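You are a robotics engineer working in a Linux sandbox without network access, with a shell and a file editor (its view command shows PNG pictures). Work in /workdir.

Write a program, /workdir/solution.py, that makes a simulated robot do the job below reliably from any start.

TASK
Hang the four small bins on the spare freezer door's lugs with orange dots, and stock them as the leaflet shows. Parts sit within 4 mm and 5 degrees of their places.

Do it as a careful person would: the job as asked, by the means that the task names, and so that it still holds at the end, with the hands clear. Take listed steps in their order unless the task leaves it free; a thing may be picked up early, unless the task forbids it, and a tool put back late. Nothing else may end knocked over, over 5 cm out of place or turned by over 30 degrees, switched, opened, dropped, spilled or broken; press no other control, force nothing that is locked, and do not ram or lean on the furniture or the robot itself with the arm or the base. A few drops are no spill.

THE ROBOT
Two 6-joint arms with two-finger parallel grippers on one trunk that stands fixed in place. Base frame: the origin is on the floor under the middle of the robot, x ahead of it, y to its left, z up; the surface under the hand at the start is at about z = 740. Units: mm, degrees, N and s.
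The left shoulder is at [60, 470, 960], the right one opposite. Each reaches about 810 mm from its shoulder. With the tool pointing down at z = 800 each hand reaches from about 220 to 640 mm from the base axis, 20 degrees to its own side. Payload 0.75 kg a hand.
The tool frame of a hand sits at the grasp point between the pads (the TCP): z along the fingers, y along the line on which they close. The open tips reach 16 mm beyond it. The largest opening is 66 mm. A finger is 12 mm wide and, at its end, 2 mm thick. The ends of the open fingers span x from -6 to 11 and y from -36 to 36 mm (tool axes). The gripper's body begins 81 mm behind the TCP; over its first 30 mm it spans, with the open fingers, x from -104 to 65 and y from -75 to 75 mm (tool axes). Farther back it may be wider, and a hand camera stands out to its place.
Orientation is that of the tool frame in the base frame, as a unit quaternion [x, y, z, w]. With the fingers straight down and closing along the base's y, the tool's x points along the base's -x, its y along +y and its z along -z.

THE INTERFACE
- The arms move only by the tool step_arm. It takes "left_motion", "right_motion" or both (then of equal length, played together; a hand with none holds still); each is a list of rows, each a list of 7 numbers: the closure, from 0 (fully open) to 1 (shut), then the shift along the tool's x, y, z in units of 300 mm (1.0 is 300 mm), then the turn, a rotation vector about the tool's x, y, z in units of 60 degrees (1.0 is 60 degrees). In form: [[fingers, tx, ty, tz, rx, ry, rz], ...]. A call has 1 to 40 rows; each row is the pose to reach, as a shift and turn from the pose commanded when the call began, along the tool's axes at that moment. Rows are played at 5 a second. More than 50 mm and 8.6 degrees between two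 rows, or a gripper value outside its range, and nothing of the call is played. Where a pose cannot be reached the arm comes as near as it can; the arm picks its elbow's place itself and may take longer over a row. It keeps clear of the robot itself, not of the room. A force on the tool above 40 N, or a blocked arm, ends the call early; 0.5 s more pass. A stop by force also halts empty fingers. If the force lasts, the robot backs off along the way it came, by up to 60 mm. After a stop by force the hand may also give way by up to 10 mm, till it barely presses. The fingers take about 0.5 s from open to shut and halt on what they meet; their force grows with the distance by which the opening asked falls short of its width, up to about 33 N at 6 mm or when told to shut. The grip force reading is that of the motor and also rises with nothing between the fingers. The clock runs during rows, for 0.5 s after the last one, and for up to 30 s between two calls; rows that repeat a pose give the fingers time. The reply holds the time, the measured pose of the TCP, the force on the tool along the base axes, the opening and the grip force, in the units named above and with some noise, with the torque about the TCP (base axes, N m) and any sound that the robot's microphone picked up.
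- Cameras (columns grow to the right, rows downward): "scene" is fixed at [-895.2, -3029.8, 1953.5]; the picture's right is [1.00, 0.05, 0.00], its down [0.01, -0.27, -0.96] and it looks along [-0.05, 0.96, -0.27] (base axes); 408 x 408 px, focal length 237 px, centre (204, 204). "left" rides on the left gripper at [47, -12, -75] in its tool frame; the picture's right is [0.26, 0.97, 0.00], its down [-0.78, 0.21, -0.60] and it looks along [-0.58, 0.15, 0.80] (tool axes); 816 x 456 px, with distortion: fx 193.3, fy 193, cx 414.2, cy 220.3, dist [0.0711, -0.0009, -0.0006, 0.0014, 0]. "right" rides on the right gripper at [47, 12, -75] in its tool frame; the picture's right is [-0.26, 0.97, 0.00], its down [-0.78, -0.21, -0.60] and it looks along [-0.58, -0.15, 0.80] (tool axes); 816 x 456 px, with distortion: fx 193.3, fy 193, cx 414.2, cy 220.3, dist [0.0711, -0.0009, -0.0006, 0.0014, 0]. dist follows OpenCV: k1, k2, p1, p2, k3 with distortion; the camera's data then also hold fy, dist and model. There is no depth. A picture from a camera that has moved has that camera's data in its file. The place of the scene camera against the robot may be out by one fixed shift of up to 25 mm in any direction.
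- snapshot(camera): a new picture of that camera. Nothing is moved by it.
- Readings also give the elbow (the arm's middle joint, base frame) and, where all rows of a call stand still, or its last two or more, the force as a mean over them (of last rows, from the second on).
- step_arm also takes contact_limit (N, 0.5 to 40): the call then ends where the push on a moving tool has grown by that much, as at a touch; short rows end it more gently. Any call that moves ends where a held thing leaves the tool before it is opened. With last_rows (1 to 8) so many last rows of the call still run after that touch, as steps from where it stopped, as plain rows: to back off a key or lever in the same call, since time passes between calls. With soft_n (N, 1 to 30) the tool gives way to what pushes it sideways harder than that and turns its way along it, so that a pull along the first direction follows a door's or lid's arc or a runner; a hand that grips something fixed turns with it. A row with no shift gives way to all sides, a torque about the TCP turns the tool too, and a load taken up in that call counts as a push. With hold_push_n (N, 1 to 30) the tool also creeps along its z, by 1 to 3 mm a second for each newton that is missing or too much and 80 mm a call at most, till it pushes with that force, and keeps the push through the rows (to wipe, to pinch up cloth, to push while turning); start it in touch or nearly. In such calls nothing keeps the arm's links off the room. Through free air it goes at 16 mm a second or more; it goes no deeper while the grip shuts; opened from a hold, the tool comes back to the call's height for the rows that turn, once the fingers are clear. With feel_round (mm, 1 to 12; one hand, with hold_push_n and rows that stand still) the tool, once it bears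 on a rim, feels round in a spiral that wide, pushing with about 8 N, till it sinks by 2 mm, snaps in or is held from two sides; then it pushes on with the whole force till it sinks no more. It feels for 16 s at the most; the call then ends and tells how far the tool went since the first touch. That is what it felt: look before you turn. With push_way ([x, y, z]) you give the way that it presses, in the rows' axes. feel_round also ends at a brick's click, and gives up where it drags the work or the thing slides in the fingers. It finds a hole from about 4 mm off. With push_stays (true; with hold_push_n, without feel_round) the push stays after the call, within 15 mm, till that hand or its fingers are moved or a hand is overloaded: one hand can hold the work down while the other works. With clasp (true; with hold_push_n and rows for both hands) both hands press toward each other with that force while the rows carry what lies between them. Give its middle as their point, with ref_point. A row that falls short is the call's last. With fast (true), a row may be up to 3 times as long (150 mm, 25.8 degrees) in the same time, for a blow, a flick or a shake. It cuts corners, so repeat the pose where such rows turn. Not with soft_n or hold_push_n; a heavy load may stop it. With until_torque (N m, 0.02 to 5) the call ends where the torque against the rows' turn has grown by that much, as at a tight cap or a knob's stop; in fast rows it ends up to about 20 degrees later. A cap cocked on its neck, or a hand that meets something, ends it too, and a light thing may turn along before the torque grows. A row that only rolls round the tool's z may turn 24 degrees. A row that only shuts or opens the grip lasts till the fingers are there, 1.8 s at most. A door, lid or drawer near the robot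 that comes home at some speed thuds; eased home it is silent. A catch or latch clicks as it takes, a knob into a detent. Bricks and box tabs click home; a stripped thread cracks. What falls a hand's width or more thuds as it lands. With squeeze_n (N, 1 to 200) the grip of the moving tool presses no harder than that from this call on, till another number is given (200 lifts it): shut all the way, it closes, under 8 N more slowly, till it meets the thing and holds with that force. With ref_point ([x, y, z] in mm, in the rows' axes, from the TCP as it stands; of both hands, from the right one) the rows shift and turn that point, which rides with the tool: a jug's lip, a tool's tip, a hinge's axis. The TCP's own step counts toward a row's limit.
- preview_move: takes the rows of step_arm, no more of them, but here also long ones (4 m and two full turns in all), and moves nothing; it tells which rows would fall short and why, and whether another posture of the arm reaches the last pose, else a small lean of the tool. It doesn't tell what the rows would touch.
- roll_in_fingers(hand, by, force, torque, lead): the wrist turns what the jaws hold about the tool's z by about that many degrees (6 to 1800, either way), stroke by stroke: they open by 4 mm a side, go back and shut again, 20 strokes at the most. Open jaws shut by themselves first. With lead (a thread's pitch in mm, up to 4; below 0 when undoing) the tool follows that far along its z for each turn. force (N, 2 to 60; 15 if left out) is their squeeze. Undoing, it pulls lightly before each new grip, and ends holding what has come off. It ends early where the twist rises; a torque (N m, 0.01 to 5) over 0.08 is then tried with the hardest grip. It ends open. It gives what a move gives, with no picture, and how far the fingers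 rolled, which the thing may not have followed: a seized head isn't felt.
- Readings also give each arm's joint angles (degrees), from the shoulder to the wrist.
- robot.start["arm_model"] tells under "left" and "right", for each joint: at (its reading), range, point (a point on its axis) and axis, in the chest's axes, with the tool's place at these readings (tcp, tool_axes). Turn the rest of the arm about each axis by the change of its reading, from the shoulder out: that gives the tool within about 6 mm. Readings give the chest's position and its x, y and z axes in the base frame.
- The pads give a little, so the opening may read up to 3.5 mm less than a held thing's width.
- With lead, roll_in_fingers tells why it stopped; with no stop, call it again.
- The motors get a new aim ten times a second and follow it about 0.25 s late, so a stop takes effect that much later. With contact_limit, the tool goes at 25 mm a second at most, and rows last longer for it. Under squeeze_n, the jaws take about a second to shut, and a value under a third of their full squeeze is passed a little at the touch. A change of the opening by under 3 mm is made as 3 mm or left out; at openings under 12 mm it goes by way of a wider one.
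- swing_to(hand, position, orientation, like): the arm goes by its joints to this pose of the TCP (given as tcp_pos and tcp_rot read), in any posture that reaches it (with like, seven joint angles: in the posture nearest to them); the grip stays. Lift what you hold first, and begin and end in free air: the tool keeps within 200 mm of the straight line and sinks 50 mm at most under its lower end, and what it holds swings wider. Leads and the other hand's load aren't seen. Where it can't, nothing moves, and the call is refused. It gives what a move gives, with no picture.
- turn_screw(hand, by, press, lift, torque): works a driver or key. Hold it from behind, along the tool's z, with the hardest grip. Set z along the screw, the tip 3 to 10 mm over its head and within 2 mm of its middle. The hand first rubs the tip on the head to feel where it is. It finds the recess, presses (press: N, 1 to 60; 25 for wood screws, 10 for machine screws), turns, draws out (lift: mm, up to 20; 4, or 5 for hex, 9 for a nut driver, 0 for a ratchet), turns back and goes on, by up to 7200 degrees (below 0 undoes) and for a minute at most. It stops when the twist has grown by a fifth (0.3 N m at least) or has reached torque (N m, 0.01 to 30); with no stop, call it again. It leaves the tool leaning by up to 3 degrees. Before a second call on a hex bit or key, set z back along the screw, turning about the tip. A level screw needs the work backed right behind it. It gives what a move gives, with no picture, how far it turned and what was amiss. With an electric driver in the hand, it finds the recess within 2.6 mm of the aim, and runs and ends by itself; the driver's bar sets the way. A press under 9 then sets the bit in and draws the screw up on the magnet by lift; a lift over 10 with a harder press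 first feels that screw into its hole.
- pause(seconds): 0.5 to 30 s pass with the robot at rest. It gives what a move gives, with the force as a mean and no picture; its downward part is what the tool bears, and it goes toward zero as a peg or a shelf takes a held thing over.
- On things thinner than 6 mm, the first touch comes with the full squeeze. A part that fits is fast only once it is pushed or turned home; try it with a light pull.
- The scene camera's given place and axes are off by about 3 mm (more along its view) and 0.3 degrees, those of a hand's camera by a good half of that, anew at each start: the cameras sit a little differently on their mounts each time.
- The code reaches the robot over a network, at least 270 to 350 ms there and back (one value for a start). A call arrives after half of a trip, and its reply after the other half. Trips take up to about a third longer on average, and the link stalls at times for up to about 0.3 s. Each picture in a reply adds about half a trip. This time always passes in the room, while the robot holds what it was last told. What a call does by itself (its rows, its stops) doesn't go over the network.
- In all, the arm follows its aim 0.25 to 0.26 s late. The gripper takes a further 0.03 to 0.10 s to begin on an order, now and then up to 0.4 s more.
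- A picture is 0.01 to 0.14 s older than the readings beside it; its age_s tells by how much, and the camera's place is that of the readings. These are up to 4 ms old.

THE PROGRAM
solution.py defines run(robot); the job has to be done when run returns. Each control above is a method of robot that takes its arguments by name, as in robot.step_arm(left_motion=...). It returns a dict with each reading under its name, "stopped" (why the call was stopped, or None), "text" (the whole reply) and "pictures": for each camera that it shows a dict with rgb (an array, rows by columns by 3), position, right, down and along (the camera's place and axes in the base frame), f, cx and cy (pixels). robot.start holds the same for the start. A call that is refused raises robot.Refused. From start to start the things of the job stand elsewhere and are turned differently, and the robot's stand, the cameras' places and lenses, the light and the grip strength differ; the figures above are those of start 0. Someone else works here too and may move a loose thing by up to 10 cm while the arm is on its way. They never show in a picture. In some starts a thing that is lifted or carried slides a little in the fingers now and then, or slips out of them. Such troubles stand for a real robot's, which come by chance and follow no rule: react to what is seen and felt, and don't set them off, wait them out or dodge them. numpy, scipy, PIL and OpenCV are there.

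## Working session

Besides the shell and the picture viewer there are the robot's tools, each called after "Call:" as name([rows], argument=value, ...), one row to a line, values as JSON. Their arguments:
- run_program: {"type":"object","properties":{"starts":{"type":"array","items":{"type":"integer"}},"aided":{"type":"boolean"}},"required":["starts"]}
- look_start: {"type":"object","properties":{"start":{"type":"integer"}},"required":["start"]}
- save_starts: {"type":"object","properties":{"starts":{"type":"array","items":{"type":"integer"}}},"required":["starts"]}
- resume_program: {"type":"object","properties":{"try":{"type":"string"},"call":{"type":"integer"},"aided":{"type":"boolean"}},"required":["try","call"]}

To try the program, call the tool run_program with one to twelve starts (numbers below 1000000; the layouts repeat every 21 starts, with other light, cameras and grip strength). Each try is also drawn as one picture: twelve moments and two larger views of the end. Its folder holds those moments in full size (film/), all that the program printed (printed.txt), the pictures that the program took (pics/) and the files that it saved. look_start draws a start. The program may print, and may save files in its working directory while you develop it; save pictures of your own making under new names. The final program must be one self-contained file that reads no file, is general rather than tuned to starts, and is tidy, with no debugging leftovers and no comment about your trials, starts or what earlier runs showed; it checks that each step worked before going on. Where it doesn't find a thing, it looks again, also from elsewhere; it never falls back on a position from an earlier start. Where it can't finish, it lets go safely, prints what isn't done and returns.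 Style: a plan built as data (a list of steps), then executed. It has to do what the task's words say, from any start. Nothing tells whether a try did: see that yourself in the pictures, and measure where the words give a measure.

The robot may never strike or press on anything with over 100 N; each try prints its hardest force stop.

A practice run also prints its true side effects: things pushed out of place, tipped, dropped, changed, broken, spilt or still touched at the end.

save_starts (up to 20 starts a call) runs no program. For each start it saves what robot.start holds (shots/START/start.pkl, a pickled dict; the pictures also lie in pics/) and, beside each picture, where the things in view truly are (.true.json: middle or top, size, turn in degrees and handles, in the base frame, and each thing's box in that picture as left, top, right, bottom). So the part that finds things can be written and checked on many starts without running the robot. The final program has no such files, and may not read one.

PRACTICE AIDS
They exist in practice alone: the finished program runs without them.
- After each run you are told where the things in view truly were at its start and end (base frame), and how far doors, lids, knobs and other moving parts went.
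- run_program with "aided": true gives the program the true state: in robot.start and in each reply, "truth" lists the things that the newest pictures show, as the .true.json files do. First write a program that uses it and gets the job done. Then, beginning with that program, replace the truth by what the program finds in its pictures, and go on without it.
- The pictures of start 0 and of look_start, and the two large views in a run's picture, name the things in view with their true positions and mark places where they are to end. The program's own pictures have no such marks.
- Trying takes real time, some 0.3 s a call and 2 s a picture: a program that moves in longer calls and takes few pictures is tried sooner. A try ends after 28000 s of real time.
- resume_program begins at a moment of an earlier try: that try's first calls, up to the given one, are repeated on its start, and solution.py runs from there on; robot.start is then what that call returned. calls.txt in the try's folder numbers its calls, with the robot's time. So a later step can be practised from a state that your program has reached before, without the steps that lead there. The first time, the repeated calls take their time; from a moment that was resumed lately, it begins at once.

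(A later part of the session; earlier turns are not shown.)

```bash
cd /workdir; cat src/h_grasp.py
```

```text
from g_arm import *

# ------------------------------------------------------------------ grasps

# The tool's pose on a thing as it is taken and once it is lifted, the openings to come and to go with,
# and how much room (mm) another grasp may have more before it is preferred.
Grasp = collections.namedtuple("Grasp", "pose lifted coming going cost")
# The poses through which a thing goes, where it comes to rest when let go, and the cost of that way.
Way = collections.namedtuple("Way", "poses rest cost")

BACK_OFF = shift(0, 0, -50)
LEAVING = np.array([shift(0, 0, -12), shift(0, 0, -25), BACK_OFF])
BIN_DEPTH = 1.5       # of a hung bin's origin in the door
HOOK_HEIGHT = 44.0    # of the lugs' middle over a hung bin's underside
FLOOR = 5.0           # of the goods over that underside
RAISED = 21.5         # from where it hangs, a bin's hooks pass between the lugs
DROOP = 1.0           # degrees by which a bin hangs from its one wall
MOST_COCK = 15        # degrees between a pack and the fingers that a shallow grip keeps
RIM = (-35.9, 53.5)   # the inner side and the top of the front rim, from the middle of a bin's floor
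LEAN = 2.0            # mm by which a can's middle comes forward on a bin's sloping floor
SKID = {CARTON: 0.17, BOX: -0.35}    # mm that a pack skids inward as it stands up, for each degree


def bin_grasps():
    """By a side wall, between the hook and the front rim. The flatter the hand, the less room is spared."""
    for side, pitch, roll in itertools.product((1, -1), (35, 40, 45, 50, 52.5, 55, 57.5, 60, 65), (0, 180)):
        back, front = np.interp(pitch, (40, 55), (-0.5, 4)), np.interp(pitch, (40, 55), (-30, -37))
        tool = aim((0, side * 86.8, 80), 0, pitch, roll)
        tool = shift(back - apply(tool, FINGER[0].corners)[:, 0].max(), 0, 0) @ tool
        while FINGER[0].gap(apply(inv(tool), (front, 0, 60)) * [1, 0, 1] + [0, 6, 0]) > 1:
            tool = shift(0, 0, -0.25) @ tool
        drooped = shift(tool[:3, 3]) @ turn("x", -DROOP * side) @ shift(-tool[:3, 3]) @ tool
        yield Grasp(tool, drooped, 24, 12.5, 0.15 * (pitch - 35) + 0.3 * max(pitch - 50, 0) + 2 * (roll == 0))


def can_grasps():
    """Near the top: only the thin ends of the fingers fit between the cans in a bin."""
    for height, pitch, roll in itertools.product((76, 85, 93), range(0, 75, 5), (0, 180)):
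        tool = aim((0, 0, height), 0, pitch, roll) @ shift(-3.5, 0, -9)
        yield Grasp(tool, tool, FULL_OPENING, 56, 0.02 * pitch + 1.5 * (roll > 0) + 0.012 * (height - 76) ** 2)


def pack_grip(shape, cock, bite, lean, offset, roll):
    """Tool pose and width across a pack's thin side, cocked by so many degrees, the far pad biting so deep.

    A cocked hand leans back from the pack, which the arms need to reach the door. The shallower
    the bite, the more of that lean the grip keeps.
    """
    depth, _, height = shape.size
    turned = turn("y", 180 - cock) @ turn("x", lean) @ turn("z", roll)
    lowest = min(apply(turned, [(-2, 0, 16), (9, 0, 16)]), key=lambda corner: corner[2])
    below = depth * np.tan(np.radians(cock)) + bite
    across = turn("y", -cock)[:3, 0]
    width = across @ [depth, 0, below]
    return shift([-depth / 2, offset, height - below] + across * width / 2 - lowest) @ turned, width


def pack_grasps(shape, bites, offsets=(0,), step=5):
    leans = np.arange(-60, 61, step)
    for (cock, bite), lean, offset, roll in itertools.product(bites, leans, offsets, (90, -90)):
        tool, width = pack_grip(shape, cock, bite, lean, offset, roll)
        lifted, _ = pack_grip(shape, min(cock, MOST_COCK), bite, lean, offset, roll)
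        yield Grasp(tool, lifted, min(width + 20, FULL_OPENING), shape.size[0] + 16,
                    0.02 * abs(lean) + 0.12 * abs(offset) + 30 / bite - 1)


CARRYING = {BIN: list(bin_grasps()), CAN: list(can_grasps()),
            CARTON: list(pack_grasps(CARTON, [(16, 6.5)], (-10, -5, 0, 5, 10), 2.5)),
            BOX: list(pack_grasps(BOX, [(9, 11), (13, 8.5), (16, 6.5)], step=2.5))}
PASSING = {**CARRYING, **{shape: list(pack_grasps(shape, [(0, 28), (0, 15)], step=10)) for shape in (CARTON, BOX)}}
UNHOOKING = {BIN: [grasp._replace(coming=grasp.going) for grasp in CARRYING[BIN]]}


def twins(shape, pose):
    """The poses at which a shape looks as it does at this one."""
    return pose @ turn("z", np.arange(0, 360, shape.symmetry or 5))


def ways_in(shape, place):
    """Ways into a place on the door. A pack goes in tilted and stands up when it is let go."""
    if shape is BIN:
        stations = ((-50, RAISED), (-24, RAISED), (0, RAISED), (0, 0))
        return [Way([place @ shift(x, 0, z) for x, z in stations], place, 0)]
    if shape is CAN:
        stations = ((-60, 104), (0, 104), (0, 62), (0, 0))
        return [Way([place @ shift(x + LEAN, 0, z) @ twin for x, z in stations], place, 0)
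                for twin in twins(CAN, np.eye(4))]
    ways, half = [], shape.size[0] / 2
    for tilt in (0, 4, 8, *range(10, 23)):
        edge = max(-half - SKID[shape] * tilt, RIM[0] + RIM[1] * np.tan(np.radians(tilt)))
        excess = edge + half + SKID[shape] * tilt
        stations = ((RIM[0] - 33, RIM[1] + 18, tilt + 6), (RIM[0] + 12, RIM[1] + 11, tilt + 6), (edge, 0, tilt))
        ways.append(Way([place @ shift(x, 0, z) @ turn("y", -angle) @ shift(half, 0, 0) for x, z, angle in stations],
                        place @ shift(excess, 0, 0),
                        0.15 * tilt + 0.5 * max(tilt - 13, 0) + excess * min(1.5 * excess, 4)))
    return ways


def ways_down(shape, pose):
    return [Way([twin @ shift(0, 0, 30), twin], twin, 0) for twin in twins(shape, pose)]


def touches(toward):
    """Tool poses at which the shut fingertips reach the origin from one side, and their costs."""
    tools, costs = [], []
    for heading, pitch, roll in itertools.product(range(-50, 51, 10), range(20, 75, 5), (0, 90, 180, -90)):
        tool = aim((0, 0, 0), heading, pitch, roll)
        tip = max(apply(tool, hand_skin(0)), key=lambda point: point @ toward)
        if tip @ tool[:3, 2] > 15:
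            tools.append(shift(-tip) @ tool)
            costs.append(0.05 * pitch + 1.5 * (roll != 180))
    return np.array(tools), np.array(costs)
```

```bash
cd /workdir; cat src/i_job.py
```

```text
from h_grasp import *

# --------------------------------------------------------------------- job

# Tool poses (x, y, z, heading, pitch, roll) that show the door's dots from many sides, and the table.
DOOR_LOOKS = {
    "left": [(380, 310, 970, 10, 25, 5), (390, 260, 1090, -55, 45, -85), (430, 240, 1110, -55, 30, -80),
             (450, 290, 990, -70, 30, -70), (440, 30, 1010, 5, 20, 50), (350, 30, 1040, -20, 20, 5),
             (300, 110, 1010, 0, 40, -15), (370, 120, 1090, 5, 70, 85), (500, 110, 960, 10, 60, 20)],
    "right": [(380, -120, 1030, 20, 30, 15), (320, -70, 980, -10, 25, -5), (400, 0, 1090, 25, 40, 35),
              (360, 100, 1080, 45, 40, 15), (460, -20, 1010, 45, 40, -25), (430, 10, 1090, 50, 30, 70),
              (400, -60, 1080, 55, 20, 60), (440, -120, 1030, 85, 25, 80), (420, -200, 1000, 60, 55, 90)]}
TABLE_LOOKS = {
    "left": [(330, 170, 1000, -20, 20, 0), (420, 370, 990, -45, 30, -10), (320, 390, 990, -20, 20, 0)],
    "right": [(310, -30, 960, 20, 30, 0), (440, -150, 970, 55, 30, 20), (370, -170, 1040, 40, 20, 30),
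              (280, -170, 1000, 40, 30, 15)]}
SIDESTEPS = [(0, 0, 0), (-20, 90, 30), (-20, -90, 30)]    # of all looks, while something is not found
PARKED = {"left": aim((300, 470, 1130), 0, 0), "right": aim((300, -470, 1130), 0, 0)}
FURNITURE = [block((330, 1000), (-900, 900), (690, TABLE + 14)), block((-200, 200), (-600, 600), (600, 850))]
UNSEEN = [block((590, 800), (-200, 450), (700, 1240)), block((300, 900), (-900, 1000), (700, TABLE + 135))]

# How far a thing may be from where it is thought to be: mm along and degrees about its own axes.
ON_TABLE = (6, 6, 0.7, 0.01, 0.01, 6)
ON_DOOR = (6, 5, 2, 0.7, 1.5, 5)
AT_FINGERS = (2, 2, 0.7, 0.3, 0.3, 2)
IN_HAND = {BIN: (1.5, 0.3, 1.2, 0.8, 4, 0.7), CAN: (2, 0.5, 3, 2, 5, 2),
           CARTON: (0.8, 1.5, 2, 3, 4, 1), BOX: (0.8, 1.5, 2, 3, 4, 1)}
ALLOWED = 4.0     # mm and degrees that a thing may be off its place
TOLERANCE = 2.4   # mm across the floor from which on goods are nudged nearer
PRESS = 8.0       # N beyond a thing's weight under which a fingertip drags it along
TRIES = 8

Move = collections.namedtuple("Move", "value arm thing pose grasp")
NO_MOVE = Move(-np.inf, None, None, None, None)
DETOUR = {BIN: 8.5, CAN: 5, CARTON: 4, BOX: 4}    # mm of room that setting it down on the way must gain


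class Job:
    """What is known of the table and the door, and the skills that change them."""

    def __init__(self, robot, plan):
        self.wanted = collections.Counter(step.shape for step in plan)
        self.troubles = (Trouble, robot.Refused)
        self.arms = [Arm(robot, hand) for hand in ("left", "right")]
        self.door, self.levels, self.things = None, None, []
        self.span, self.grounds = (np.inf, -np.inf), []
        self.sure = False    # whether all things are where they are thought to be

    # ---- the room

    def screens(self, but=None):
        """The solids that may hide a thing."""
        return ([solid.moved(self.door) for solid in DOOR_BODY]
                + [solid for thing in self.things if thing is not but and thing.shape is not BIN
                   for solid in thing.solids])

    def obstacles(self, arm, but=None):
        """The solids to keep off. Beyond the span of the job's things, clutter is assumed."""
        if not self.things:
            return FURNITURE + UNSEEN
        clutter = [block((330, 1000), ys, (TABLE, TABLE + height)) for margin, height in ((17, 78), (45, 135))
                   for ys in ((-900, self.span[0] - margin), (self.span[1] + margin, 1000))]
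        return (FURNITURE + clutter + [solid.moved(self.door) for solid in DOOR_BODY + DOOR_PARTS]
                + [solid for thing in self.things if thing not in (but, arm.held) for solid in thing.solids])

    def leave(self, arm, goal):
        """Take an empty hand to a pose high over the table."""
        solids = self.obstacles(arm)
        if arm.tool[2, 3] < TABLE + 180:
            arm.rise(solids + UNSEEN[1:])
        arm.travel(goal, solids)

    def take_turn(self, arm=None):
        """Park the arms but this one."""
        for other in self.arms:
            if other is not arm and norm(other.tool[:3, 3] - PARKED[other.hand][:3, 3]) > 40:
                self.leave(other, PARKED[other.hand])

    def tour(self, arm, looks, sidestep):
        """Pictures from those of the looks that are free."""
        self.take_turn(arm)
        arm.grip(0)
        views = []
        for look in looks:
            goal = aim(np.add(look[:3], sidestep), *look[3:])
            joints = arm.calibration.joints(goal)
            if joint_room(joints) > 0 and arm.clearance(joints, self.obstacles(arm), arm.skin()) > 12:
                self.leave(arm, goal)
                views.append(arm.look())
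        return views

    def calibrate(self, arm):
        """Find the door, calibrate an arm on it, and return the pictures taken."""
        views = []
        for sidestep in SIDESTEPS:
            views += self.tour(arm, DOOR_LOOKS[arm.hand] + TABLE_LOOKS[arm.hand], sidestep)
            with contextlib.suppress(Trouble):
                self.door, self.levels = arm.calibration.settle(views, self.door)
                return views
        raise Trouble(f"the {arm.hand} camera does not find the door's orange dots")

    def survey(self):
        self.find([view for arm in self.arms for view in self.calibrate(arm)])
        if not self.sure:
            self.review()
        self.note_grounds()

    def note_grounds(self):
        """Take the ground under and between the bins, and that of the goods, to be flat: its outline and height."""
        for shapes in [BIN], [CAN, CARTON, BOX]:
            things = [thing for thing in self.things if thing.shape in shapes]
            height = np.median([thing.pose[2, 3] for thing in things] or TABLE)
            points = [apply(thing.pose, thing.shape.skin) * [1, 1, 0] + z * UP
                      for thing in things if abs(thing.pose[2, 3] - height) < 2 for z in (TABLE - 9, TABLE + 120)]
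            self.grounds += [(Solid(np.vstack(points)), height)] if points else []

    def find(self, views):
        """Find the loose things anew in the pictures."""
        before, self.things = self.things, [thing for thing in self.things if thing.step]
        for shape, count in (self.wanted - collections.Counter(thing.shape for thing in self.things)).items():
            poses = [thing.pose for thing in before if thing.shape is shape and not thing.step]
            poses = [pose for pose in poses if pose[2, 3] < TABLE + 8]
            poses += guesses(shape, views, self.screens(), count + 5)
            fits = [Fit(shape, pose, best_views(views, apply(pose, shape.coat[:, :3]), self.screens()),
                        (8, 8, 3, 0.01, 0.01, 8), self.screens()) for pose in poses]
            for fit in sorted(fits, key=lambda fit: -fit.edges * fit.colour):
                others = [solid for thing in self.things for solid in thing.solids]
                inner = apply(fit.pose, shape.skin - 1.5 * unit(shape.skin - shape.middle[:3, 3]))
                if count and fit.edges > 0.6 and least_gap(inner, others) > -0.7:
                    self.things.append(Thing(shape, fit.pose))
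                    count -= 1
        for thing in self.things:
            ys = apply(thing.pose, thing.shape.skin)[:, 1]
            self.span = min(self.span[0], ys.min()), max(self.span[1], ys.max())
        self.sure = len(self.things) == self.wanted.total()

    def review(self):
        """Look over the table again, from more and more places until all things are found."""
        views = []
        for sidestep in SIDESTEPS:
            views += [view for arm in self.arms for view in self.tour(arm, TABLE_LOOKS[arm.hand], sidestep)]
            self.find(views)
            if self.sure:
                return
        self.sure = True

    def measure(self, arm, thing, spread, view=None, least=0.45):
        """Look at a thing from where the arm is, note its pose, and return how far that has changed."""
        view, shape, pivot = view or arm.look(), thing.shape, None
        if thing is arm.held:
            thing.pose, shape = view.tool @ arm.hold, shape.gripped
            pivot = thing.pose @ shift(apply(inv(arm.hold), PADS))
        spread = np.multiply(spread, [1] * 5 + [bool(shape.symmetry) or 0.01])
        fit = Fit(shape, thing.pose, [view], spread, self.screens(thing), pivot)
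        if fit.edges < 0.6 or shape.apart(thing.pose, fit.pose) > 3:
            wider = Fit(shape, thing.pose, [view], 2.5 * spread, self.screens(thing), pivot)
            fit = wider if wider.edges > fit.edges + 0.06 else fit
        if fit.edges < least:
            raise Trouble(f"the {shape.name} is not where it should be")
        change, thing.pose = shape.apart(thing.pose, fit.pose), fit.pose
        if thing is arm.held:
            arm.hold = inv(view.tool) @ fit.pose
        return change

    # ---- choosing

    def best_way(self, arm, solids, hold, opening, ways):
        """The value of the roomiest way for a thing held so, and that way."""
        tools = np.array([way.poses[::-1] for way in ways]) @ inv(hold)
        value, index = arm.easiest(np.concatenate([tools, tools[:, :1] @ LEAVING], axis=1),
                                   np.array([way.cost for way in ways]), solids, opening, -3 if arm.held else 0)
        return value, None if index is None else ways[index]

    def endings(self, thing, grasps, ways):
        """The arms and grasps with which a thing can go one of the ways, best first."""
        found = []
        for arm in self.arms:
            solids = self.obstacles(arm, thing)
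            for grasp in grasps[thing.shape]:
                value, way = self.best_way(arm, solids, inv(grasp.lifted), grasp.going, ways)
                if way:
                    found.append((value - grasp.cost, arm, grasp, way))
        return sorted(found, key=lambda ending: -ending[0])

    def best_move(self, thing, poses, endings, worth=-np.inf):
        """The best move, if it beats that worth, that takes a thing from one of the poses to one of the endings."""
        best, poses = NO_MOVE, np.vstack([twins(thing.shape, pose) for pose in poses])
        solids = {arm: self.obstacles(arm, thing) for arm in self.arms}
        lift, least = (0, -0.5) if thing.step else (25, 2.5)
        for value, arm, grasp, way in endings:
            if value <= worth:
                break
            tools = poses @ grasp.pose
            swing = abs(arm.calibration.joints(tools) - arm.calibration.joints(way.poses[0] @ grasp.pose))
            ease, index = arm.easiest(np.stack([tools, tools @ BACK_OFF, shift(0, 0, lift) @ tools], axis=1),
                                      0.012 * np.nansum(swing, axis=1), solids[arm], grasp.coming, least)
            if value + 0.8 * (ease - AMPLE) > worth:
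                worth = value + 0.8 * (ease - AMPLE)
                best = Move(worth, arm, thing, poses[index], grasp)
        return best

    def staging_poses(self, thing):
        """Free poses on the flat ground that things have stood on."""
        others = [solid for other in self.things if other is not thing for solid in other.solids]
        turns = turn("z", (0, -20, 20, -40, -60) if thing.shape.symmetry else (0,))
        poses = []
        for ground, height in self.grounds:
            xs, ys, _ = map(np.arange, ground.corners.min(axis=0), ground.corners.max(axis=0), (14, 24, 1))
            poses += [pose for x, y in itertools.product(xs, ys) for pose in shift(x, y, height) @ turns
                      if ground.gap(apply(pose, thing.shape.skin)).max() < 3
                      and least_gap(apply(pose, thing.shape.skin), others, 13) > 12]
        return poses

    def choose(self, things, ways):
        """A move of one of the things toward its place, and the ways for that move.

        A thing that is awkward to take straight there is first set down where it is easier to take.
        """
        endings = self.endings(things[0], CARRYING, ways)
        best = max((self.best_move(thing, [thing.pose], endings) for thing in things), key=lambda move: move.value)
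        worth, chosen, detour = best.value, ways, DETOUR[things[0].shape]
        for thing in things if endings and worth < endings[0][0] - detour else ():
            poses = self.staging_poses(thing)
            for _ in range(4):
                later = self.best_move(thing, poses, endings, worth + detour) if poses else NO_MOVE
                if later is NO_MOVE:
                    break
                down = ways_down(thing.shape, later.pose)
                move = self.best_move(thing, [thing.pose], self.endings(thing, PASSING, down), worth)
                both = min(later.value - detour, move.value) - 0.1 * (AMPLE - move.value)
                if both > worth:
                    best, worth, chosen = move, both, down
                poses = [pose for pose in poses if thing.shape.apart(pose, later.pose) > 50]
        if best is NO_MOVE:
            raise Trouble(f"no arm can bring a {things[0].shape.name} to its place")
        return best, chosen

    # ---- handling

    def pick(self, move, lift):
        arm, thing, grasp = move.arm, move.thing, move.grasp
        self.take_turn(arm)
        thing.pose, arm.grasp = move.pose, grasp
        arm.grip(grasp.coming)
        arm.travel(thing.pose @ grasp.pose @ BACK_OFF, self.obstacles(arm))
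        if self.measure(arm, thing, ON_DOOR if thing.step else ON_TABLE) > 8:
            raise Trouble(f"the {thing.shape.name} has moved")
        arm.settle(thing.pose @ grasp.pose @ BACK_OFF, tolerance=2)
        arm.glide(thing.pose @ grasp.pose)
        if thing.shape is not BIN:
            with contextlib.suppress(Trouble):
                self.measure(arm, thing, AT_FINGERS)
        arm.settle(thing.pose @ grasp.pose, heights=0.7)
        arm.grip(0, thing.shape.squeeze, rows=7)
        if not arm.grips(thing.shape):
            raise Trouble(f"the fingers missed the {thing.shape.name}")
        if thing.shape is BIN:
            self.measure(arm, thing, AT_FINGERS)
        arm.held, arm.hold = thing, inv(arm.tool) @ thing.pose @ grasp.pose @ inv(grasp.lifted)
        if not thing.step:
            thing.home = thing.pose
        arm.load = thing.shape.weight
        arm.withdraw(shift(0, 0, lift) @ arm.tool, 6)
        self.measure(arm, thing, IN_HAND[thing.shape])

    def way_for(self, arm, ways):
        """The best of the ways for the thing as it now sits in the hand."""
        _, way = self.best_way(arm, self.obstacles(arm), arm.hold, arm.grasp.going, ways)
        if not way:
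            raise Trouble(f"the {arm.held.shape.name} sits badly in the fingers")
        return way

    def carry(self, arm, ways):
        """Bring the held thing to the start of a way, and return that way."""
        arm.rise(self.obstacles(arm))
        for _ in range(3):
            way = self.way_for(arm, ways)
            arm.travel(way.poses[0] @ inv(arm.hold), self.obstacles(arm))
            if self.measure(arm, arm.held, IN_HAND[arm.held.shape]) < 3:
                return way
        raise Trouble(f"the {arm.held.shape.name} keeps sliding in the fingers")

    def steer(self, arm, pose, tolerance=1.0, speed=8):
        """Bring the held thing to a pose."""
        goal = pose @ inv(arm.hold)
        arm.glide(goal, speed=speed)
        arm.settle(goal, arm.hold[:3, 3], tolerance)

    def set_down(self, arm, way):
        for pose in way.poses[1:-1] + [shift(0, 0, 6) @ way.poses[-1]]:
            self.steer(arm, pose, 1.5)
        if arm.held.step:
            self.measure(arm, arm.held, IN_HAND[arm.held.shape])
        self.steer(arm, way.poses[-1], 0.9, speed=4)
        self.let_go(arm, way.rest)

    def hang(self, arm, place):
        """Lead the bin in by the corner that is held, feel for the rib, push it home and lower it."""
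        side = np.sign(inv(arm.hold)[1, 3])

        def pose(near, far, across=0.0, height=RAISED):
            yaw = np.degrees(np.arctan2(side * (far - near), 176))
            return place @ shift((near + far) / 2 + 36, side * across, height) @ turn("z", yaw) @ shift(-36, 0, 0)

        def push(*poses):
            arm.glide(*(pose @ inv(arm.hold) for pose in poses), speed=5, free=False)
            if (inv(poses[-1]) @ arm.tool @ arm.hold)[0, 3] < -8:
                raise Trouble("the bin catches on the door")

        self.steer(arm, pose(-39, -50, -3))
        push(pose(-26, -38, -3), pose(-26, -38, 3))
        push(pose(-20, -20, 2))
        push(pose(-5, -5))
        self.measure(arm, arm.held, IN_HAND[BIN])
        self.steer(arm, pose(-3, -3))
        push(pose(1.5, 2.5))
        push(pose(1.5, 2.5, 0, -2))
        self.let_go(arm, place)

    def let_go(self, arm, rest):
        thing = arm.held
        arm.bear(0)
        arm.grip(arm.grasp.going, rows=5)
        arm.held, thing.pose = None, rest
        arm.withdraw(arm.tool @ BACK_OFF, 8)
        view = arm.look()
        self.measure(arm, thing, ON_DOOR if thing.step else ON_TABLE, view)
        for other in self.things:
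            if other is not thing and other.shape is thing.shape and norm(other.pose[:3, 3] - rest[:3, 3]) < 100:
                with contextlib.suppress(Trouble):
                    self.measure(arm, other, AT_FINGERS, view, least=0.7)

    def clear_hands(self):
        """Back out of a trouble, and put what is held down on the table."""
        for arm in self.arms:
            if arm.held:
                arm.grip(0, arm.held.shape.squeeze, rows=7)
                arm.held.step = None
                arm.held = arm.held if arm.grips(arm.held.shape) else None
            arm.load = arm.held.shape.weight if arm.held else 0.0
            if arm.trail and not arm.held and arm.grasp:
                arm.grip(arm.grasp.going)
            arm.retrace()
            if arm.held:
                thing = arm.held
                arm.rise(self.obstacles(arm))
                with contextlib.suppress(Trouble):
                    self.measure(arm, thing, IN_HAND[thing.shape])
                way = self.way_for(arm, [
                    way._replace(cost=0.01 * norm(pose[:3, 3] - thing.pose[:3, 3]) + 5 * (pose is thing.home))
                    for pose in [thing.home] + self.staging_poses(thing) for way in ways_down(thing.shape, pose)])
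                arm.travel(way.poses[0] @ inv(arm.hold), self.obstacles(arm))
                self.set_down(arm, way)

    # ---- the steps

    def place_of(self, step):
        column = DOT_SIDES[step.column].mean()
        height = LUG_HEIGHTS[self.levels[step.column][step.level]] - HOOK_HEIGHT
        place = self.door @ shift(BIN_DEPTH, column, height)
        if step.shape is BIN:
            return place
        holder = min((thing.pose for thing in self.things if thing.shape is BIN),
                     key=lambda pose: norm(pose[:3, 3] - place[:3, 3]))
        return place @ shift(0, step.across + np.clip(0.6 * (inv(place) @ holder)[1, 3], -1.5, 1.5), FLOOR)

    def bring(self, step):
        """Take a loose thing to the step's place, or nearer to it."""
        place = self.place_of(step)
        ways = ways_in(step.shape, place)
        loose = [thing for thing in self.things if thing.shape is step.shape and not thing.step]
        if not loose:
            raise Trouble(f"no loose {step.shape.name} is in sight")
        move, chosen = self.choose(loose, ways)
        self.pick(move, 25)
        way = self.carry(move.arm, chosen)
        move.thing.step = step if chosen is ways else None
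        if move.thing.step and step.shape is BIN:
            self.hang(move.arm, place)
        else:
            self.set_down(move.arm, way)

    def miss(self, thing):
        """The level shift that would bring a thing's middle to its place."""
        return ((self.place_of(thing.step) - thing.pose) @ thing.shape.middle)[:3, 3] * [1, 1, 0]

    def reach_for(self, thing, spot, toward):
        """Bring shut fingertips to a spot on a thing, given from its base; return the arm and its pose at the touch."""
        def touch(gap):
            return shift(thing.pose[:3, 3] + spot * [1, 1, 0] + spot[2] * thing.pose[:3, 2] - gap * toward)

        tools, costs = touches(toward)
        runs = np.stack([touch(9) @ tools, touch(9) @ tools @ BACK_OFF], axis=1)
        ends = shift(1.5 * self.miss(thing)) @ touch(0) @ tools
        _, index, arm = max(((*arm.easiest(runs, costs + 20 * (joint_room(arm.calibration.joints(ends)) < 8),
                                           self.obstacles(arm), 0, 5), arm) for arm in self.arms),
                            key=lambda choice: choice[0])
        if index is None:
            raise Trouble(f"no fingertip reaches the {thing.shape.name}")
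        self.take_turn(arm)
        arm.grasp = None
        arm.grip(0)
        arm.travel(runs[index, 1], self.obstacles(arm))
        self.measure(arm, thing, ON_DOOR)
        arm.glide(touch(6) @ tools[index])
        arm.settle(touch(6) @ tools[index], PADS, 1.5)
        return arm, touch(0) @ tools[index]

    def nudge(self, thing):
        """Move goods that stand off their place: inward by a push from before, else by a fingertip pressed on top."""
        way, (depth, _, height) = unit(self.miss(thing)), thing.shape.size
        if way[0] > 0.7:
            toward = way if thing.shape is CAN else thing.pose[:3, 0] * np.sign(thing.pose[0, 0])
            arm, goal = self.reach_for(thing, (RIM[1] + 20) * UP - depth / 2 * toward, toward)
            for _ in range(5):
                if self.miss(thing) @ way > 1:
                    goal = shift(0.7 * self.miss(thing)) @ goal
                    arm.glide(goal, speed=3, free=False)
                    self.measure(arm, thing, AT_FINGERS)
        else:
            toward = -UP
            arm, goal = self.reach_for(thing, height * UP - 12 * way, toward)
            if self.miss(thing) @ way > 1.5:
                arm.glide(shift(toward) @ goal, speed=4, free=False)
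                arm.bear(-PRESS - thing.shape.weight)
                arm.glide(shift(self.miss(thing) + 2 * way) @ arm.tool, speed=2, free=False)
                arm.bear(0)
        arm.glide(shift(-10 * toward) @ arm.tool, speed=4)
        arm.withdraw(arm.tool @ BACK_OFF, 10)
        self.measure(arm, thing, ON_DOOR)

    def rehang(self, thing):
        """Lift a bin that hangs badly off its lugs and hang it again, unless it is stocked."""
        place = self.place_of(thing.step)
        if any(other is not thing and norm(other.pose[:3, 3] - place[:3, 3]) < 80 for other in self.things):
            return False
        move = self.best_move(thing, [thing.pose], self.endings(thing, UNHOOKING, [Way([place], place, 0)]))
        if move is not NO_MOVE:
            self.pick(move, RAISED + place[2, 3] - thing.pose[2, 3])
            self.hang(move.arm, place)
        return move is not NO_MOVE

    def error(self, step):
        """How far the step's thing was seen from its place, in mm or degrees; and that thing."""
        for thing in self.things:
            if thing.step is step:
                place = self.place_of(step)
                if step.shape is BIN:    # the ribs leave it no play to speak of
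                    place = place @ shift(0, np.clip((inv(place) @ thing.pose)[1, 3], -4, 4), 0)
                return step.shape.apart(thing.pose, place), thing
        return np.inf, None

    def perform(self, step):
        """Work on a step until a look shows that it is done."""
        for _ in range(TRIES):
            try:
                if not self.sure:
                    self.clear_hands()
                    self.review()
                error, thing = self.error(step)
                if not thing:
                    self.bring(step)
                elif step.shape is BIN:
                    if error < ALLOWED or not self.rehang(thing):
                        break
                elif norm(self.miss(thing)) > TOLERANCE:
                    self.nudge(thing)
                else:
                    break
            except self.troubles as trouble:
                print(f"To {step.words}: {trouble}.")
                self.sure = False
        if self.error(step)[0] > ALLOWED + 2:
            raise Trouble(f"could not {step.words}")

    def finish(self):
        """Leave both hands empty, open and clear."""
        with contextlib.suppress(*self.troubles):
            self.clear_hands()
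        for arm in self.arms:
            if not arm.held:
                with contextlib.suppress(*self.troubles):
                    self.leave(arm, PARKED[arm.hand])
                    arm.grip(FULL_OPENING)


LEFT, RIGHT = LOWER, UPPER = 0, 1
Step = collections.namedtuple("Step", "words shape column level across")
PLAN = [
    Step("hang the lower left bin", BIN, LEFT, LOWER, 0),
    Step("hang the lower right bin", BIN, RIGHT, LOWER, 0),
    Step("stand the left can in the lower left bin", CAN, LEFT, LOWER, 56.5),
    Step("stand the middle can in the lower left bin", CAN, LEFT, LOWER, 0),
    Step("stand the right can in the lower left bin", CAN, LEFT, LOWER, -56.5),
    Step("stand the left carton in the lower right bin", CARTON, RIGHT, LOWER, 42),
    Step("stand the right carton in the lower right bin", CARTON, RIGHT, LOWER, -42),
    Step("hang the upper left bin", BIN, LEFT, UPPER, 0),
    Step("hang the upper right bin", BIN, RIGHT, UPPER, 0),
    Step("stand the box in the upper left bin", BOX, LEFT, UPPER, 0),
]


def run(robot):
    job = Job(robot, PLAN)
    try:
        job.survey()
        for count, step in enumerate(PLAN):
            job.perform(step)
            for earlier in PLAN[:count]:
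                job.perform(earlier)
    except job.troubles as trouble:
        print(f"Giving up: {trouble}.")
    job.finish()
    undone = [step.words for step in PLAN if job.error(step)[0] > ALLOWED]
    print("Not done: " + "; ".join(undone) + "." if undone else "All bins are hung and stocked.")
```

```bash
cd /workdir; cat dev/spy.py dev/full.py dev/base.py dev/mk.sh dev/lg.sh dev/pl.sh; cat dev/p1.py
```

```text
import traceback,builtins
LOGF=open('log.txt','w')
def print(*a): builtins.print(*a,file=LOGF,flush=True)
PEEK=True; MEAS=[]; SNAPS=[]
class Spy:
    def __init__(s,r): s.r=r; s.start=r.start; s.Refused=r.Refused; s.truth=r.start.get('truth'); s.t=0; s.n=0; s.pic=None; s.prev=None
    job=None; told=set()
    def watch(s,truth):
        if not s.job or not truth or not s.job.things: return
        held=[a.held for a in s.job.arms if a.held]
        for t in true_things(truth):
            c=np.array(t.raw['centre'])+GAUGE; ds=[norm(apply(u.pose,u.shape.middle[:3,3])-c) for u in s.job.things if u.shape is t.shape]+[norm(apply(a.tool@a.hold,a.held.shape.middle[:3,3])-c) for a in s.job.arms if a.held]
            if ds and min(ds)>9 and s.job.door is not None and (key:=tuple(c//3)) not in s.told and not s.told.add(key): print('   WATCH',s.n,t.shape.name,c-GAUGE,t.raw['yaw'],t.raw['tilt'],f'{min(ds):.0f}')
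    def __getattr__(s,k):
        f=getattr(s.r,k)
        def call(**kw):
            if s.t>2000: raise TimeoutError
            x=f(**kw); s.t=x.get('t',s.t); s.n+=1
            if k=='snapshot': s.truth=x.get('truth'); s.pic=x['pictures'][kw['camera']]; SNAPS.append(dict(n=s.n,hand=kw['camera'],pic=packpic(s.pic),truth=s.truth,reply={a:b for a,b in x.items() if a not in('pictures','truth')},prev=s.prev))
            else: s.prev={a:b for a,b in x.items() if a not in('pictures','truth')}
            if k=='snapshot': s.watch(x.get('truth'))
            if x.get('stopped'): print('   STOP',k,x['stopped'])
            snd=[l for l in x.get('text','').split('\n') if not l.startswith(('t:','left_','right_','chest','taken','left joints allow','right joints allow'))]
            if snd: print('   TEXT',s.n,snd)
            return x
        return call
GAUGE=np.zeros(3)
def terr(truth,thing):
    ts=[t for t in true_things(truth) if t.shape is thing.shape]
    if not ts: return None,'unseen'
    m=apply(thing.pose,thing.shape.middle[:3,3])-GAUGE; t=min(ts,key=lambda t:norm(np.array(t.raw['centre'])-m)); r=t.raw
    sym=thing.shape.symmetry; dy=((heading_of(thing.pose)-r['yaw']-90+sym/2)%sym-sym/2) if sym else 0
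    return t,f"true{np.array(r['centre'],float)} yaw{(r['yaw']+180)%180-90:.0f} tilt{r['tilt']}/{r['foot_top_z'][1]-r['foot_top_z'][0]-thing.shape.size[2]:.0f} err{m-r['centre']} dyaw{dy:.1f} tilt{tilt_of(thing.pose):.1f}"
def caldict(a): return {k:v for k,v in a.calibration.__dict__.items() if k!='placed'}
def packpic(p): return dict(p,rgb=cv2.imencode('.png',p['rgb'])[1])
def instrument(spy):
    f0=Fit.__init__; FITS=[]
    def finit(self,*a,**k): f0(self,*a,**k); FITS[:]=FITS[-1:]+[self]
    Fit.__init__=finit
    m0=Job.measure
    def measure(self,arm,thing,spread,*a,**k):
        import sys
        tag=sys._getframe(1).f_code.co_name+('-nb' if 'least' in k else ''); guess=arm.tool@arm.hold if thing is arm.held else thing.pose; fit=None
        try:
            r=m0(self,arm,thing,spread,*a,**k); fit=[f for f in FITS if f.pose is thing.pose][0]; return r
        finally:
            print(f' {spy.n} {tag}',terr(spy.truth,thing)[1],f'e{fit.edges:.2f} c{fit.colour:.2f} n{fit.seen:.0f}' if fit else 'FAILED',f'op{arm.opening}',f'd{r:.1f}' if fit else '')
            MEAS.append(dict(n=spy.n,tag=tag,hand=arm.hand,opening=arm.opening,pic=SNAPS[-1]['pic'],truth=spy.truth,shape=thing.shape.name,guess=guess,pose=thing.pose,held=thing is arm.held,spread=spread,cal=caldict(arm),door=self.door,others=[(t.shape.name,t.pose) for t in self.things if t is not thing]))
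    Job.measure=measure
    s0=Arm.settle
    def settle(self,goal,*a,**k):
        n=spy.n; r=s0(self,goal,*a,**k)
        if spy.n-n>2 or r>1.5: print(f'   settle {spy.n-n} tries miss {r:.1f}',self.tool[:3,3]-goal[:3,3],'bias',self.bias)
        return r
    Arm.settle=settle
    t0=Arm.route
    def route(self,goal,solids,margin):
        t=time.time(); p=t0(self,goal,solids,margin)
        if p is None or margin<24 or time.time()-t>2: print(f'   route m{margin}',None if p is None else len(p),f'{time.time()-t:.1f}s')
        return p
    Arm.route=route
    p0=Job.pick
    def pick(self,m,*a,**k):
        g=m.grasp.pose; print(f'  move {m.arm.hand} v{m.value:.1f} from{(m.pose[:3,3]-GAUGE)[:2].round()} hd{heading_of(m.pose):.0f} tcp{g[:3,3].round()} z{g[:3,2].round(2)} x{g[:3,0].round(1)}'); return p0(self,m,*a,**k)
    Job.pick=pick
    n0=Job.find
    def find(self,views):
        dd=[x['centre'] for s in SNAPS for x in s['truth'] or [] if x['name']=='spare freezer door']
        if dd and not GAUGE.any(): GAUGE[:]=self.door[:3,3]-[dd[0][0]-59,dd[0][1],740]; print('gauge',GAUGE,'door',dd[0],'levels',self.levels.tolist())
        t=time.time(); n0(self,views); print(' find',len(views),'views',len(self.things),f'things {time.time()-t:.0f}s')
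        seen={tuple(x['centre']):x for s in SNAPS[-len(views):] for x in s['truth'] or [] if x['name'] in NAMES}
        for th in self.things:
            if not th.step:
                u,txt=terr(list(seen.values()),th)
                if u is None or th.shape.apart(th.pose,shift(GAUGE)@u.pose)>2: print('   ',th.shape.name,txt)
    Job.find=find
    g0=Arm.grip
    def grip(self,opening,*a,**k):
        import sys
        th=self.held; pk=PEEK and th and th.step and th.shape is not BIN and sys._getframe(1).f_code.co_name=='let_go'
        def show(tag): sn=spy.snapshot(camera=self.hand); u=Thing(th.shape,self.tool@self.hold); print('   ',tag,terr(sn['truth'],u)[1],f'j3 {self.joints[2]:.0f}')
        if pk: show('down')
        g0(self,opening,*a,**k)
        if pk: show('open')
    Arm.grip=grip
    q0=Job.perform
    def perform(self,step):
        n=spy.n
        if self.error(step)[0]>=9: print('#',step.words,f't{spy.t:.0f} call{spy.n}')
        q0(self,step)
        if spy.n>n: STATES[spy.n]=freeze(self)
    Job.perform=perform
    j0=Job.__init__
    def init(self,*a): j0(self,*a); spy.job=self
    Job.__init__=init
STATES={}
def freeze(job):
    return pickle.dumps(dict(gauge=GAUGE,door=job.door,levels=job.levels,span=job.span,grounds=[(g.corners,h) for g,h in job.grounds],things=[(t.shape.name,t.pose,t.home,PLAN.index(t.step) if t.step else None) for t in job.things],
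      arms=[({k:v for k,v in a.__dict__.items() if k in('joints','opening','closure','command','bias','drag','read_tool')},caldict(a)) for a in job.arms]))
def thaw(spy,run,call):
    d=pickle.loads(pickle.load(open(f'/workdir/runs/{run}/states.pkl','rb'))[call]); SH={s.name:s for s in (BIN,CAN,CARTON,BOX)}
    spy.start=dict(pickle.load(open('/workdir/shots/0/start.pkl','rb'))); job=Job(spy,PLAN); spy.n=call; GAUGE[:]=d['gauge']
    job.grounds=[(Solid(c),h) for c,h in d.get('grounds',[])]
    for k in 'door','levels','span': setattr(job,k,d[k])
    for n,p,h,s in d['things']: t=Thing(SH[n],p); t.home=h; t.step=None if s is None else PLAN[s]; job.things.append(t)
    for a,(x,c) in zip(job.arms,d['arms']): a.__dict__.update(x); a.calibration.__dict__.update(c); a.calibration.adopt(a.calibration.values)
    if not job.grounds:
        th=job.things; job.things=[Thing(t.shape,t.home) for t in th]
        st=pickle.load(open(f'/workdir/runs/{run}/snaps.pkl','rb'))[0]; job.things=true_things(st['truth'])
        for t in job.things: t.pose=shift(GAUGE)@t.pose
        job.note_grounds(); job.things=th
    job.sure=True; return job
def dump(spy):
    pickle.dump(MEAS,open('meas.pkl','wb')); pickle.dump(STATES,open('states.pkl','wb'))
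    pickle.dump((dict(spy.r.start,pictures={h:packpic(p) for h,p in spy.r.start['pictures'].items()}),SNAPS),open('snaps.pkl','wb'))
def known_job(robot):
    spy=Spy(robot); instrument(spy); job=Job(spy,PLAN); arms,job.door,s=known(spy); job.arms=list(arms.values()); spy.job=job; job.levels=np.array([[0,4],[1,5]])
    job.things=true_things(robot.start['truth']); ys=np.concatenate([apply(t.pose,t.shape.skin)[:,1] for t in job.things]); job.span=ys.min(),ys.max(); job.sure=True; job.note_grounds()
    return spy,job
_e0=Arm.easiest
def _easy(self,runs,costs,solids,opening,least):
    import sys
    r=_e0(self,runs,costs,solids,opening,least)
    if opening==0 and r[1] is not None: print('  shove',self.hand,f'v{r[0]:.1f} cost{costs[r[1]]:.1f} z',runs[r[1],0,:3,2].round(2),'x',runs[r[1],0,:3,0].round(1),'stroke',runs[r[1],1,:3,3]-runs[r[1],0,:3,3])
    return r
Arm.easiest=_easy
real_run=run
def run(robot):
    spy=Spy(robot); instrument(spy)
    try: real_run(spy)
    except Exception: builtins.print(traceback.format_exc()[-300:]); print(traceback.format_exc())
    print('end t',spy.t,'door',None if spy.job.door is None else spy.job.door[:3,3],spy.job.levels.tolist(),[round(spy.job.error(s)[0],1) for s in PLAN]); dump(spy)
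import pickle,time
np.set_printoptions(suppress=True,precision=1,linewidth=170)
def known(robot):
    arms={h:Arm(robot,h) for h in ('left','right')}
    for s in (0,2,3,6,10,12,15,19):
        st,cv=pickle.load(open('/workdir/dev/calv.pkl','rb'))[s]
        if np.allclose(st,robot.start['left_tcp_pos'],atol=1.0):
            for h,a in arms.items(): a.calibration.adopt(cv[h][0]); a.calibration.white=cv[h][1]
            return arms,shift(626,166 if s==10 else 116,740),s
    raise SystemExit('unknown start')
NAMES={'small door bin':BIN,'peach nectar can':CAN,'lemon ice carton':CARTON,'freeze pop box':BOX}
def true_things(truth):
    out=[]
    for t in truth or []:
        if t['name'] in NAMES:
            sh=NAMES[t['name']]; th=Thing(sh,shift(t['centre'])@turn('z',t['yaw']+90)@shift(0,0,-sh.size[2]/2)); th.raw=t; out.append(th)
    return out
def peek(robot,a,shape,near,tag=''):
    sn=robot.snapshot(camera=a.hand); LOG.append((tag,a.hand,a.opening,sn['pictures'][a.hand],sn['truth']))
    ts=[t for t in true_things(sn['truth']) if t.shape is shape]
    if not ts: print(tag,'unseen'); return None
    t=min(ts,key=lambda t:norm(t.pose[:3,3]-near[:3,3])); r=t.raw
    print(tag,r['centre'],r['yaw'],r['tilt'],{k:v for k,v in r.items() if k not in('name','centre','yaw','tilt','size','foot_top_z')},'want',apply(near,shape.middle[:3,3]),'open',a.opening); return t
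LOG=[]
def cocked(shape,al,be,off,flip,extra=8):
    d,w,H=shape.size; h=d*np.tan(np.radians(al))+extra; op=d*np.cos(np.radians(al))+h*np.sin(np.radians(al))
    R=turn('y',180-al)@turn('x',be)@turn('z',flip); c=turn('y',-al)[:3,0]
    return shift(np.array([-d/2,off,H-h])+c*op/2-16*R[:3,2])@R,op
DOOR=DOOR_BODY+DOOR_PARTS
#!/bin/bash
cd /workdir/src; python3 ../dev/build.py $(ls [a-y]_*.py) $(for f in "$@"; do echo ../dev/$f; done); python3 -c "import ast;ast.parse(open('/workdir/solution.py').read())"
#!/bin/bash
# brief log: lg.sh run [from-pattern]
for d in /workdir/runs/$1*; do echo "== $(basename $d)"; awk -v p="${2:-.}" '$0~p{f=1} f' $d/log.txt | grep -v -E '^ [0-9]+ (pick|carry|hang|set_down) .* d[0-2]\.[0-9]$|settle|route|TEXT|-nb|^# hang the lower|open true' | sed 's/ c0\.[0-9]*//; s/ dyaw/ dy/; s/  */ /g' | cut -c1-${W:-150} | awk '!(s[$0]++)' | head -${N:-45}; done
#!/bin/bash
awk '/^start/{printf "\n%s %s: ",$2,$3; next} {r=($3=="RELAY"); a=r?$4:$3; v=r?$5:$4; match($0,/tilt[0-9]+/); t=substr($0,RSTART+4,RLENGTH-4); if($1=="no"||$1=="Traceback") printf "[%s] ",$0; else printf "%s%s%s%s%s ",substr($1,1,3),(r?">":"."),a,substr(v,2),(t>0?"/"t:"")} END{print ""}'
# offline check of the planner on true layouts
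from d9 import *
from i_job import *
def tiny(m):
    g=m.grasp.pose; return f'{m.arm.hand[0]} v{m.value:.1f} from{m.pose[:2,3].round()} hd{heading_of(m.pose):.0f} tcp{g[:3,3].round()} z{g[:3,2].round(2)} x{g[:3,0].round(1)}'
class Rb: Refused=KeyError
def layout(s):
    r=Rb(); r.start=pickle.load(open(f'../shots/{s}/start.pkl','rb')); job=Job(r,PLAN)
    job.door=shift(626,166 if s==10 else 116,740); job.levels=[[0,4],[1,5]]
    seen={}
    import json,glob
    for f in glob.glob(f'../shots/{s}/pics/*.true.json'):
        d=json.load(open(f)); d=d if isinstance(d,list) else d.get('things',d)
        for t in true_things(d): seen[tuple(t.raw['centre'])]=t
    job.things=list(seen.values())
    if len(job.things)<10:
        for t in scene(s)[1]:
            if min(norm(t.pose[:3,3]-u.pose[:3,3]) for u in job.things)>20: job.things.append(t)
    pass; ys=np.concatenate([apply(t.pose,t.shape.skin)[:,1] for t in job.things]); job.span=ys.min(),ys.max()
    job.note_grounds()
    for a in job.arms: a.joints=a.calibration.joints(PARKED[a.hand])
    return job
if __name__=='__main__':
  for s in map(int,sys.argv[1:]):
    job=layout(s); print('start',s,len(job.things))
    import os
    order=eval(os.environ.get('O','range(10)'))
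    for step in [PLAN[i] for i in order]:
        place=job.place_of(step); ways=ways_in(step.shape,place)
        while True:
            t=time.time(); loose=[x for x in job.things if x.shape is step.shape and x.step is None]
            if not loose: break
            try: m,ch=job.choose(loose,ways)
            except Trouble as e: print(e); break
            v,w=job.best_way(m.arm,job.obstacles(m.arm,m.thing),inv(m.grasp.pose),m.grasp.going,ch)
            print(step.shape.name,step.across,'' if ch is ways else 'RELAY',tiny(m),f'| room{v+w.cost:.1f} tilt{tilt_of(w.poses[-1]):.0f} hd{heading_of(w.poses[-1]):.0f}',m.arm.calibration.joints(w.poses[-1]@m.grasp.pose).round().astype(int),f'{time.time()-t:.1f}s')
            m.thing.pose=place if ch is ways else w.poses[-1]
            if ch is ways: m.thing.step=step; break
```

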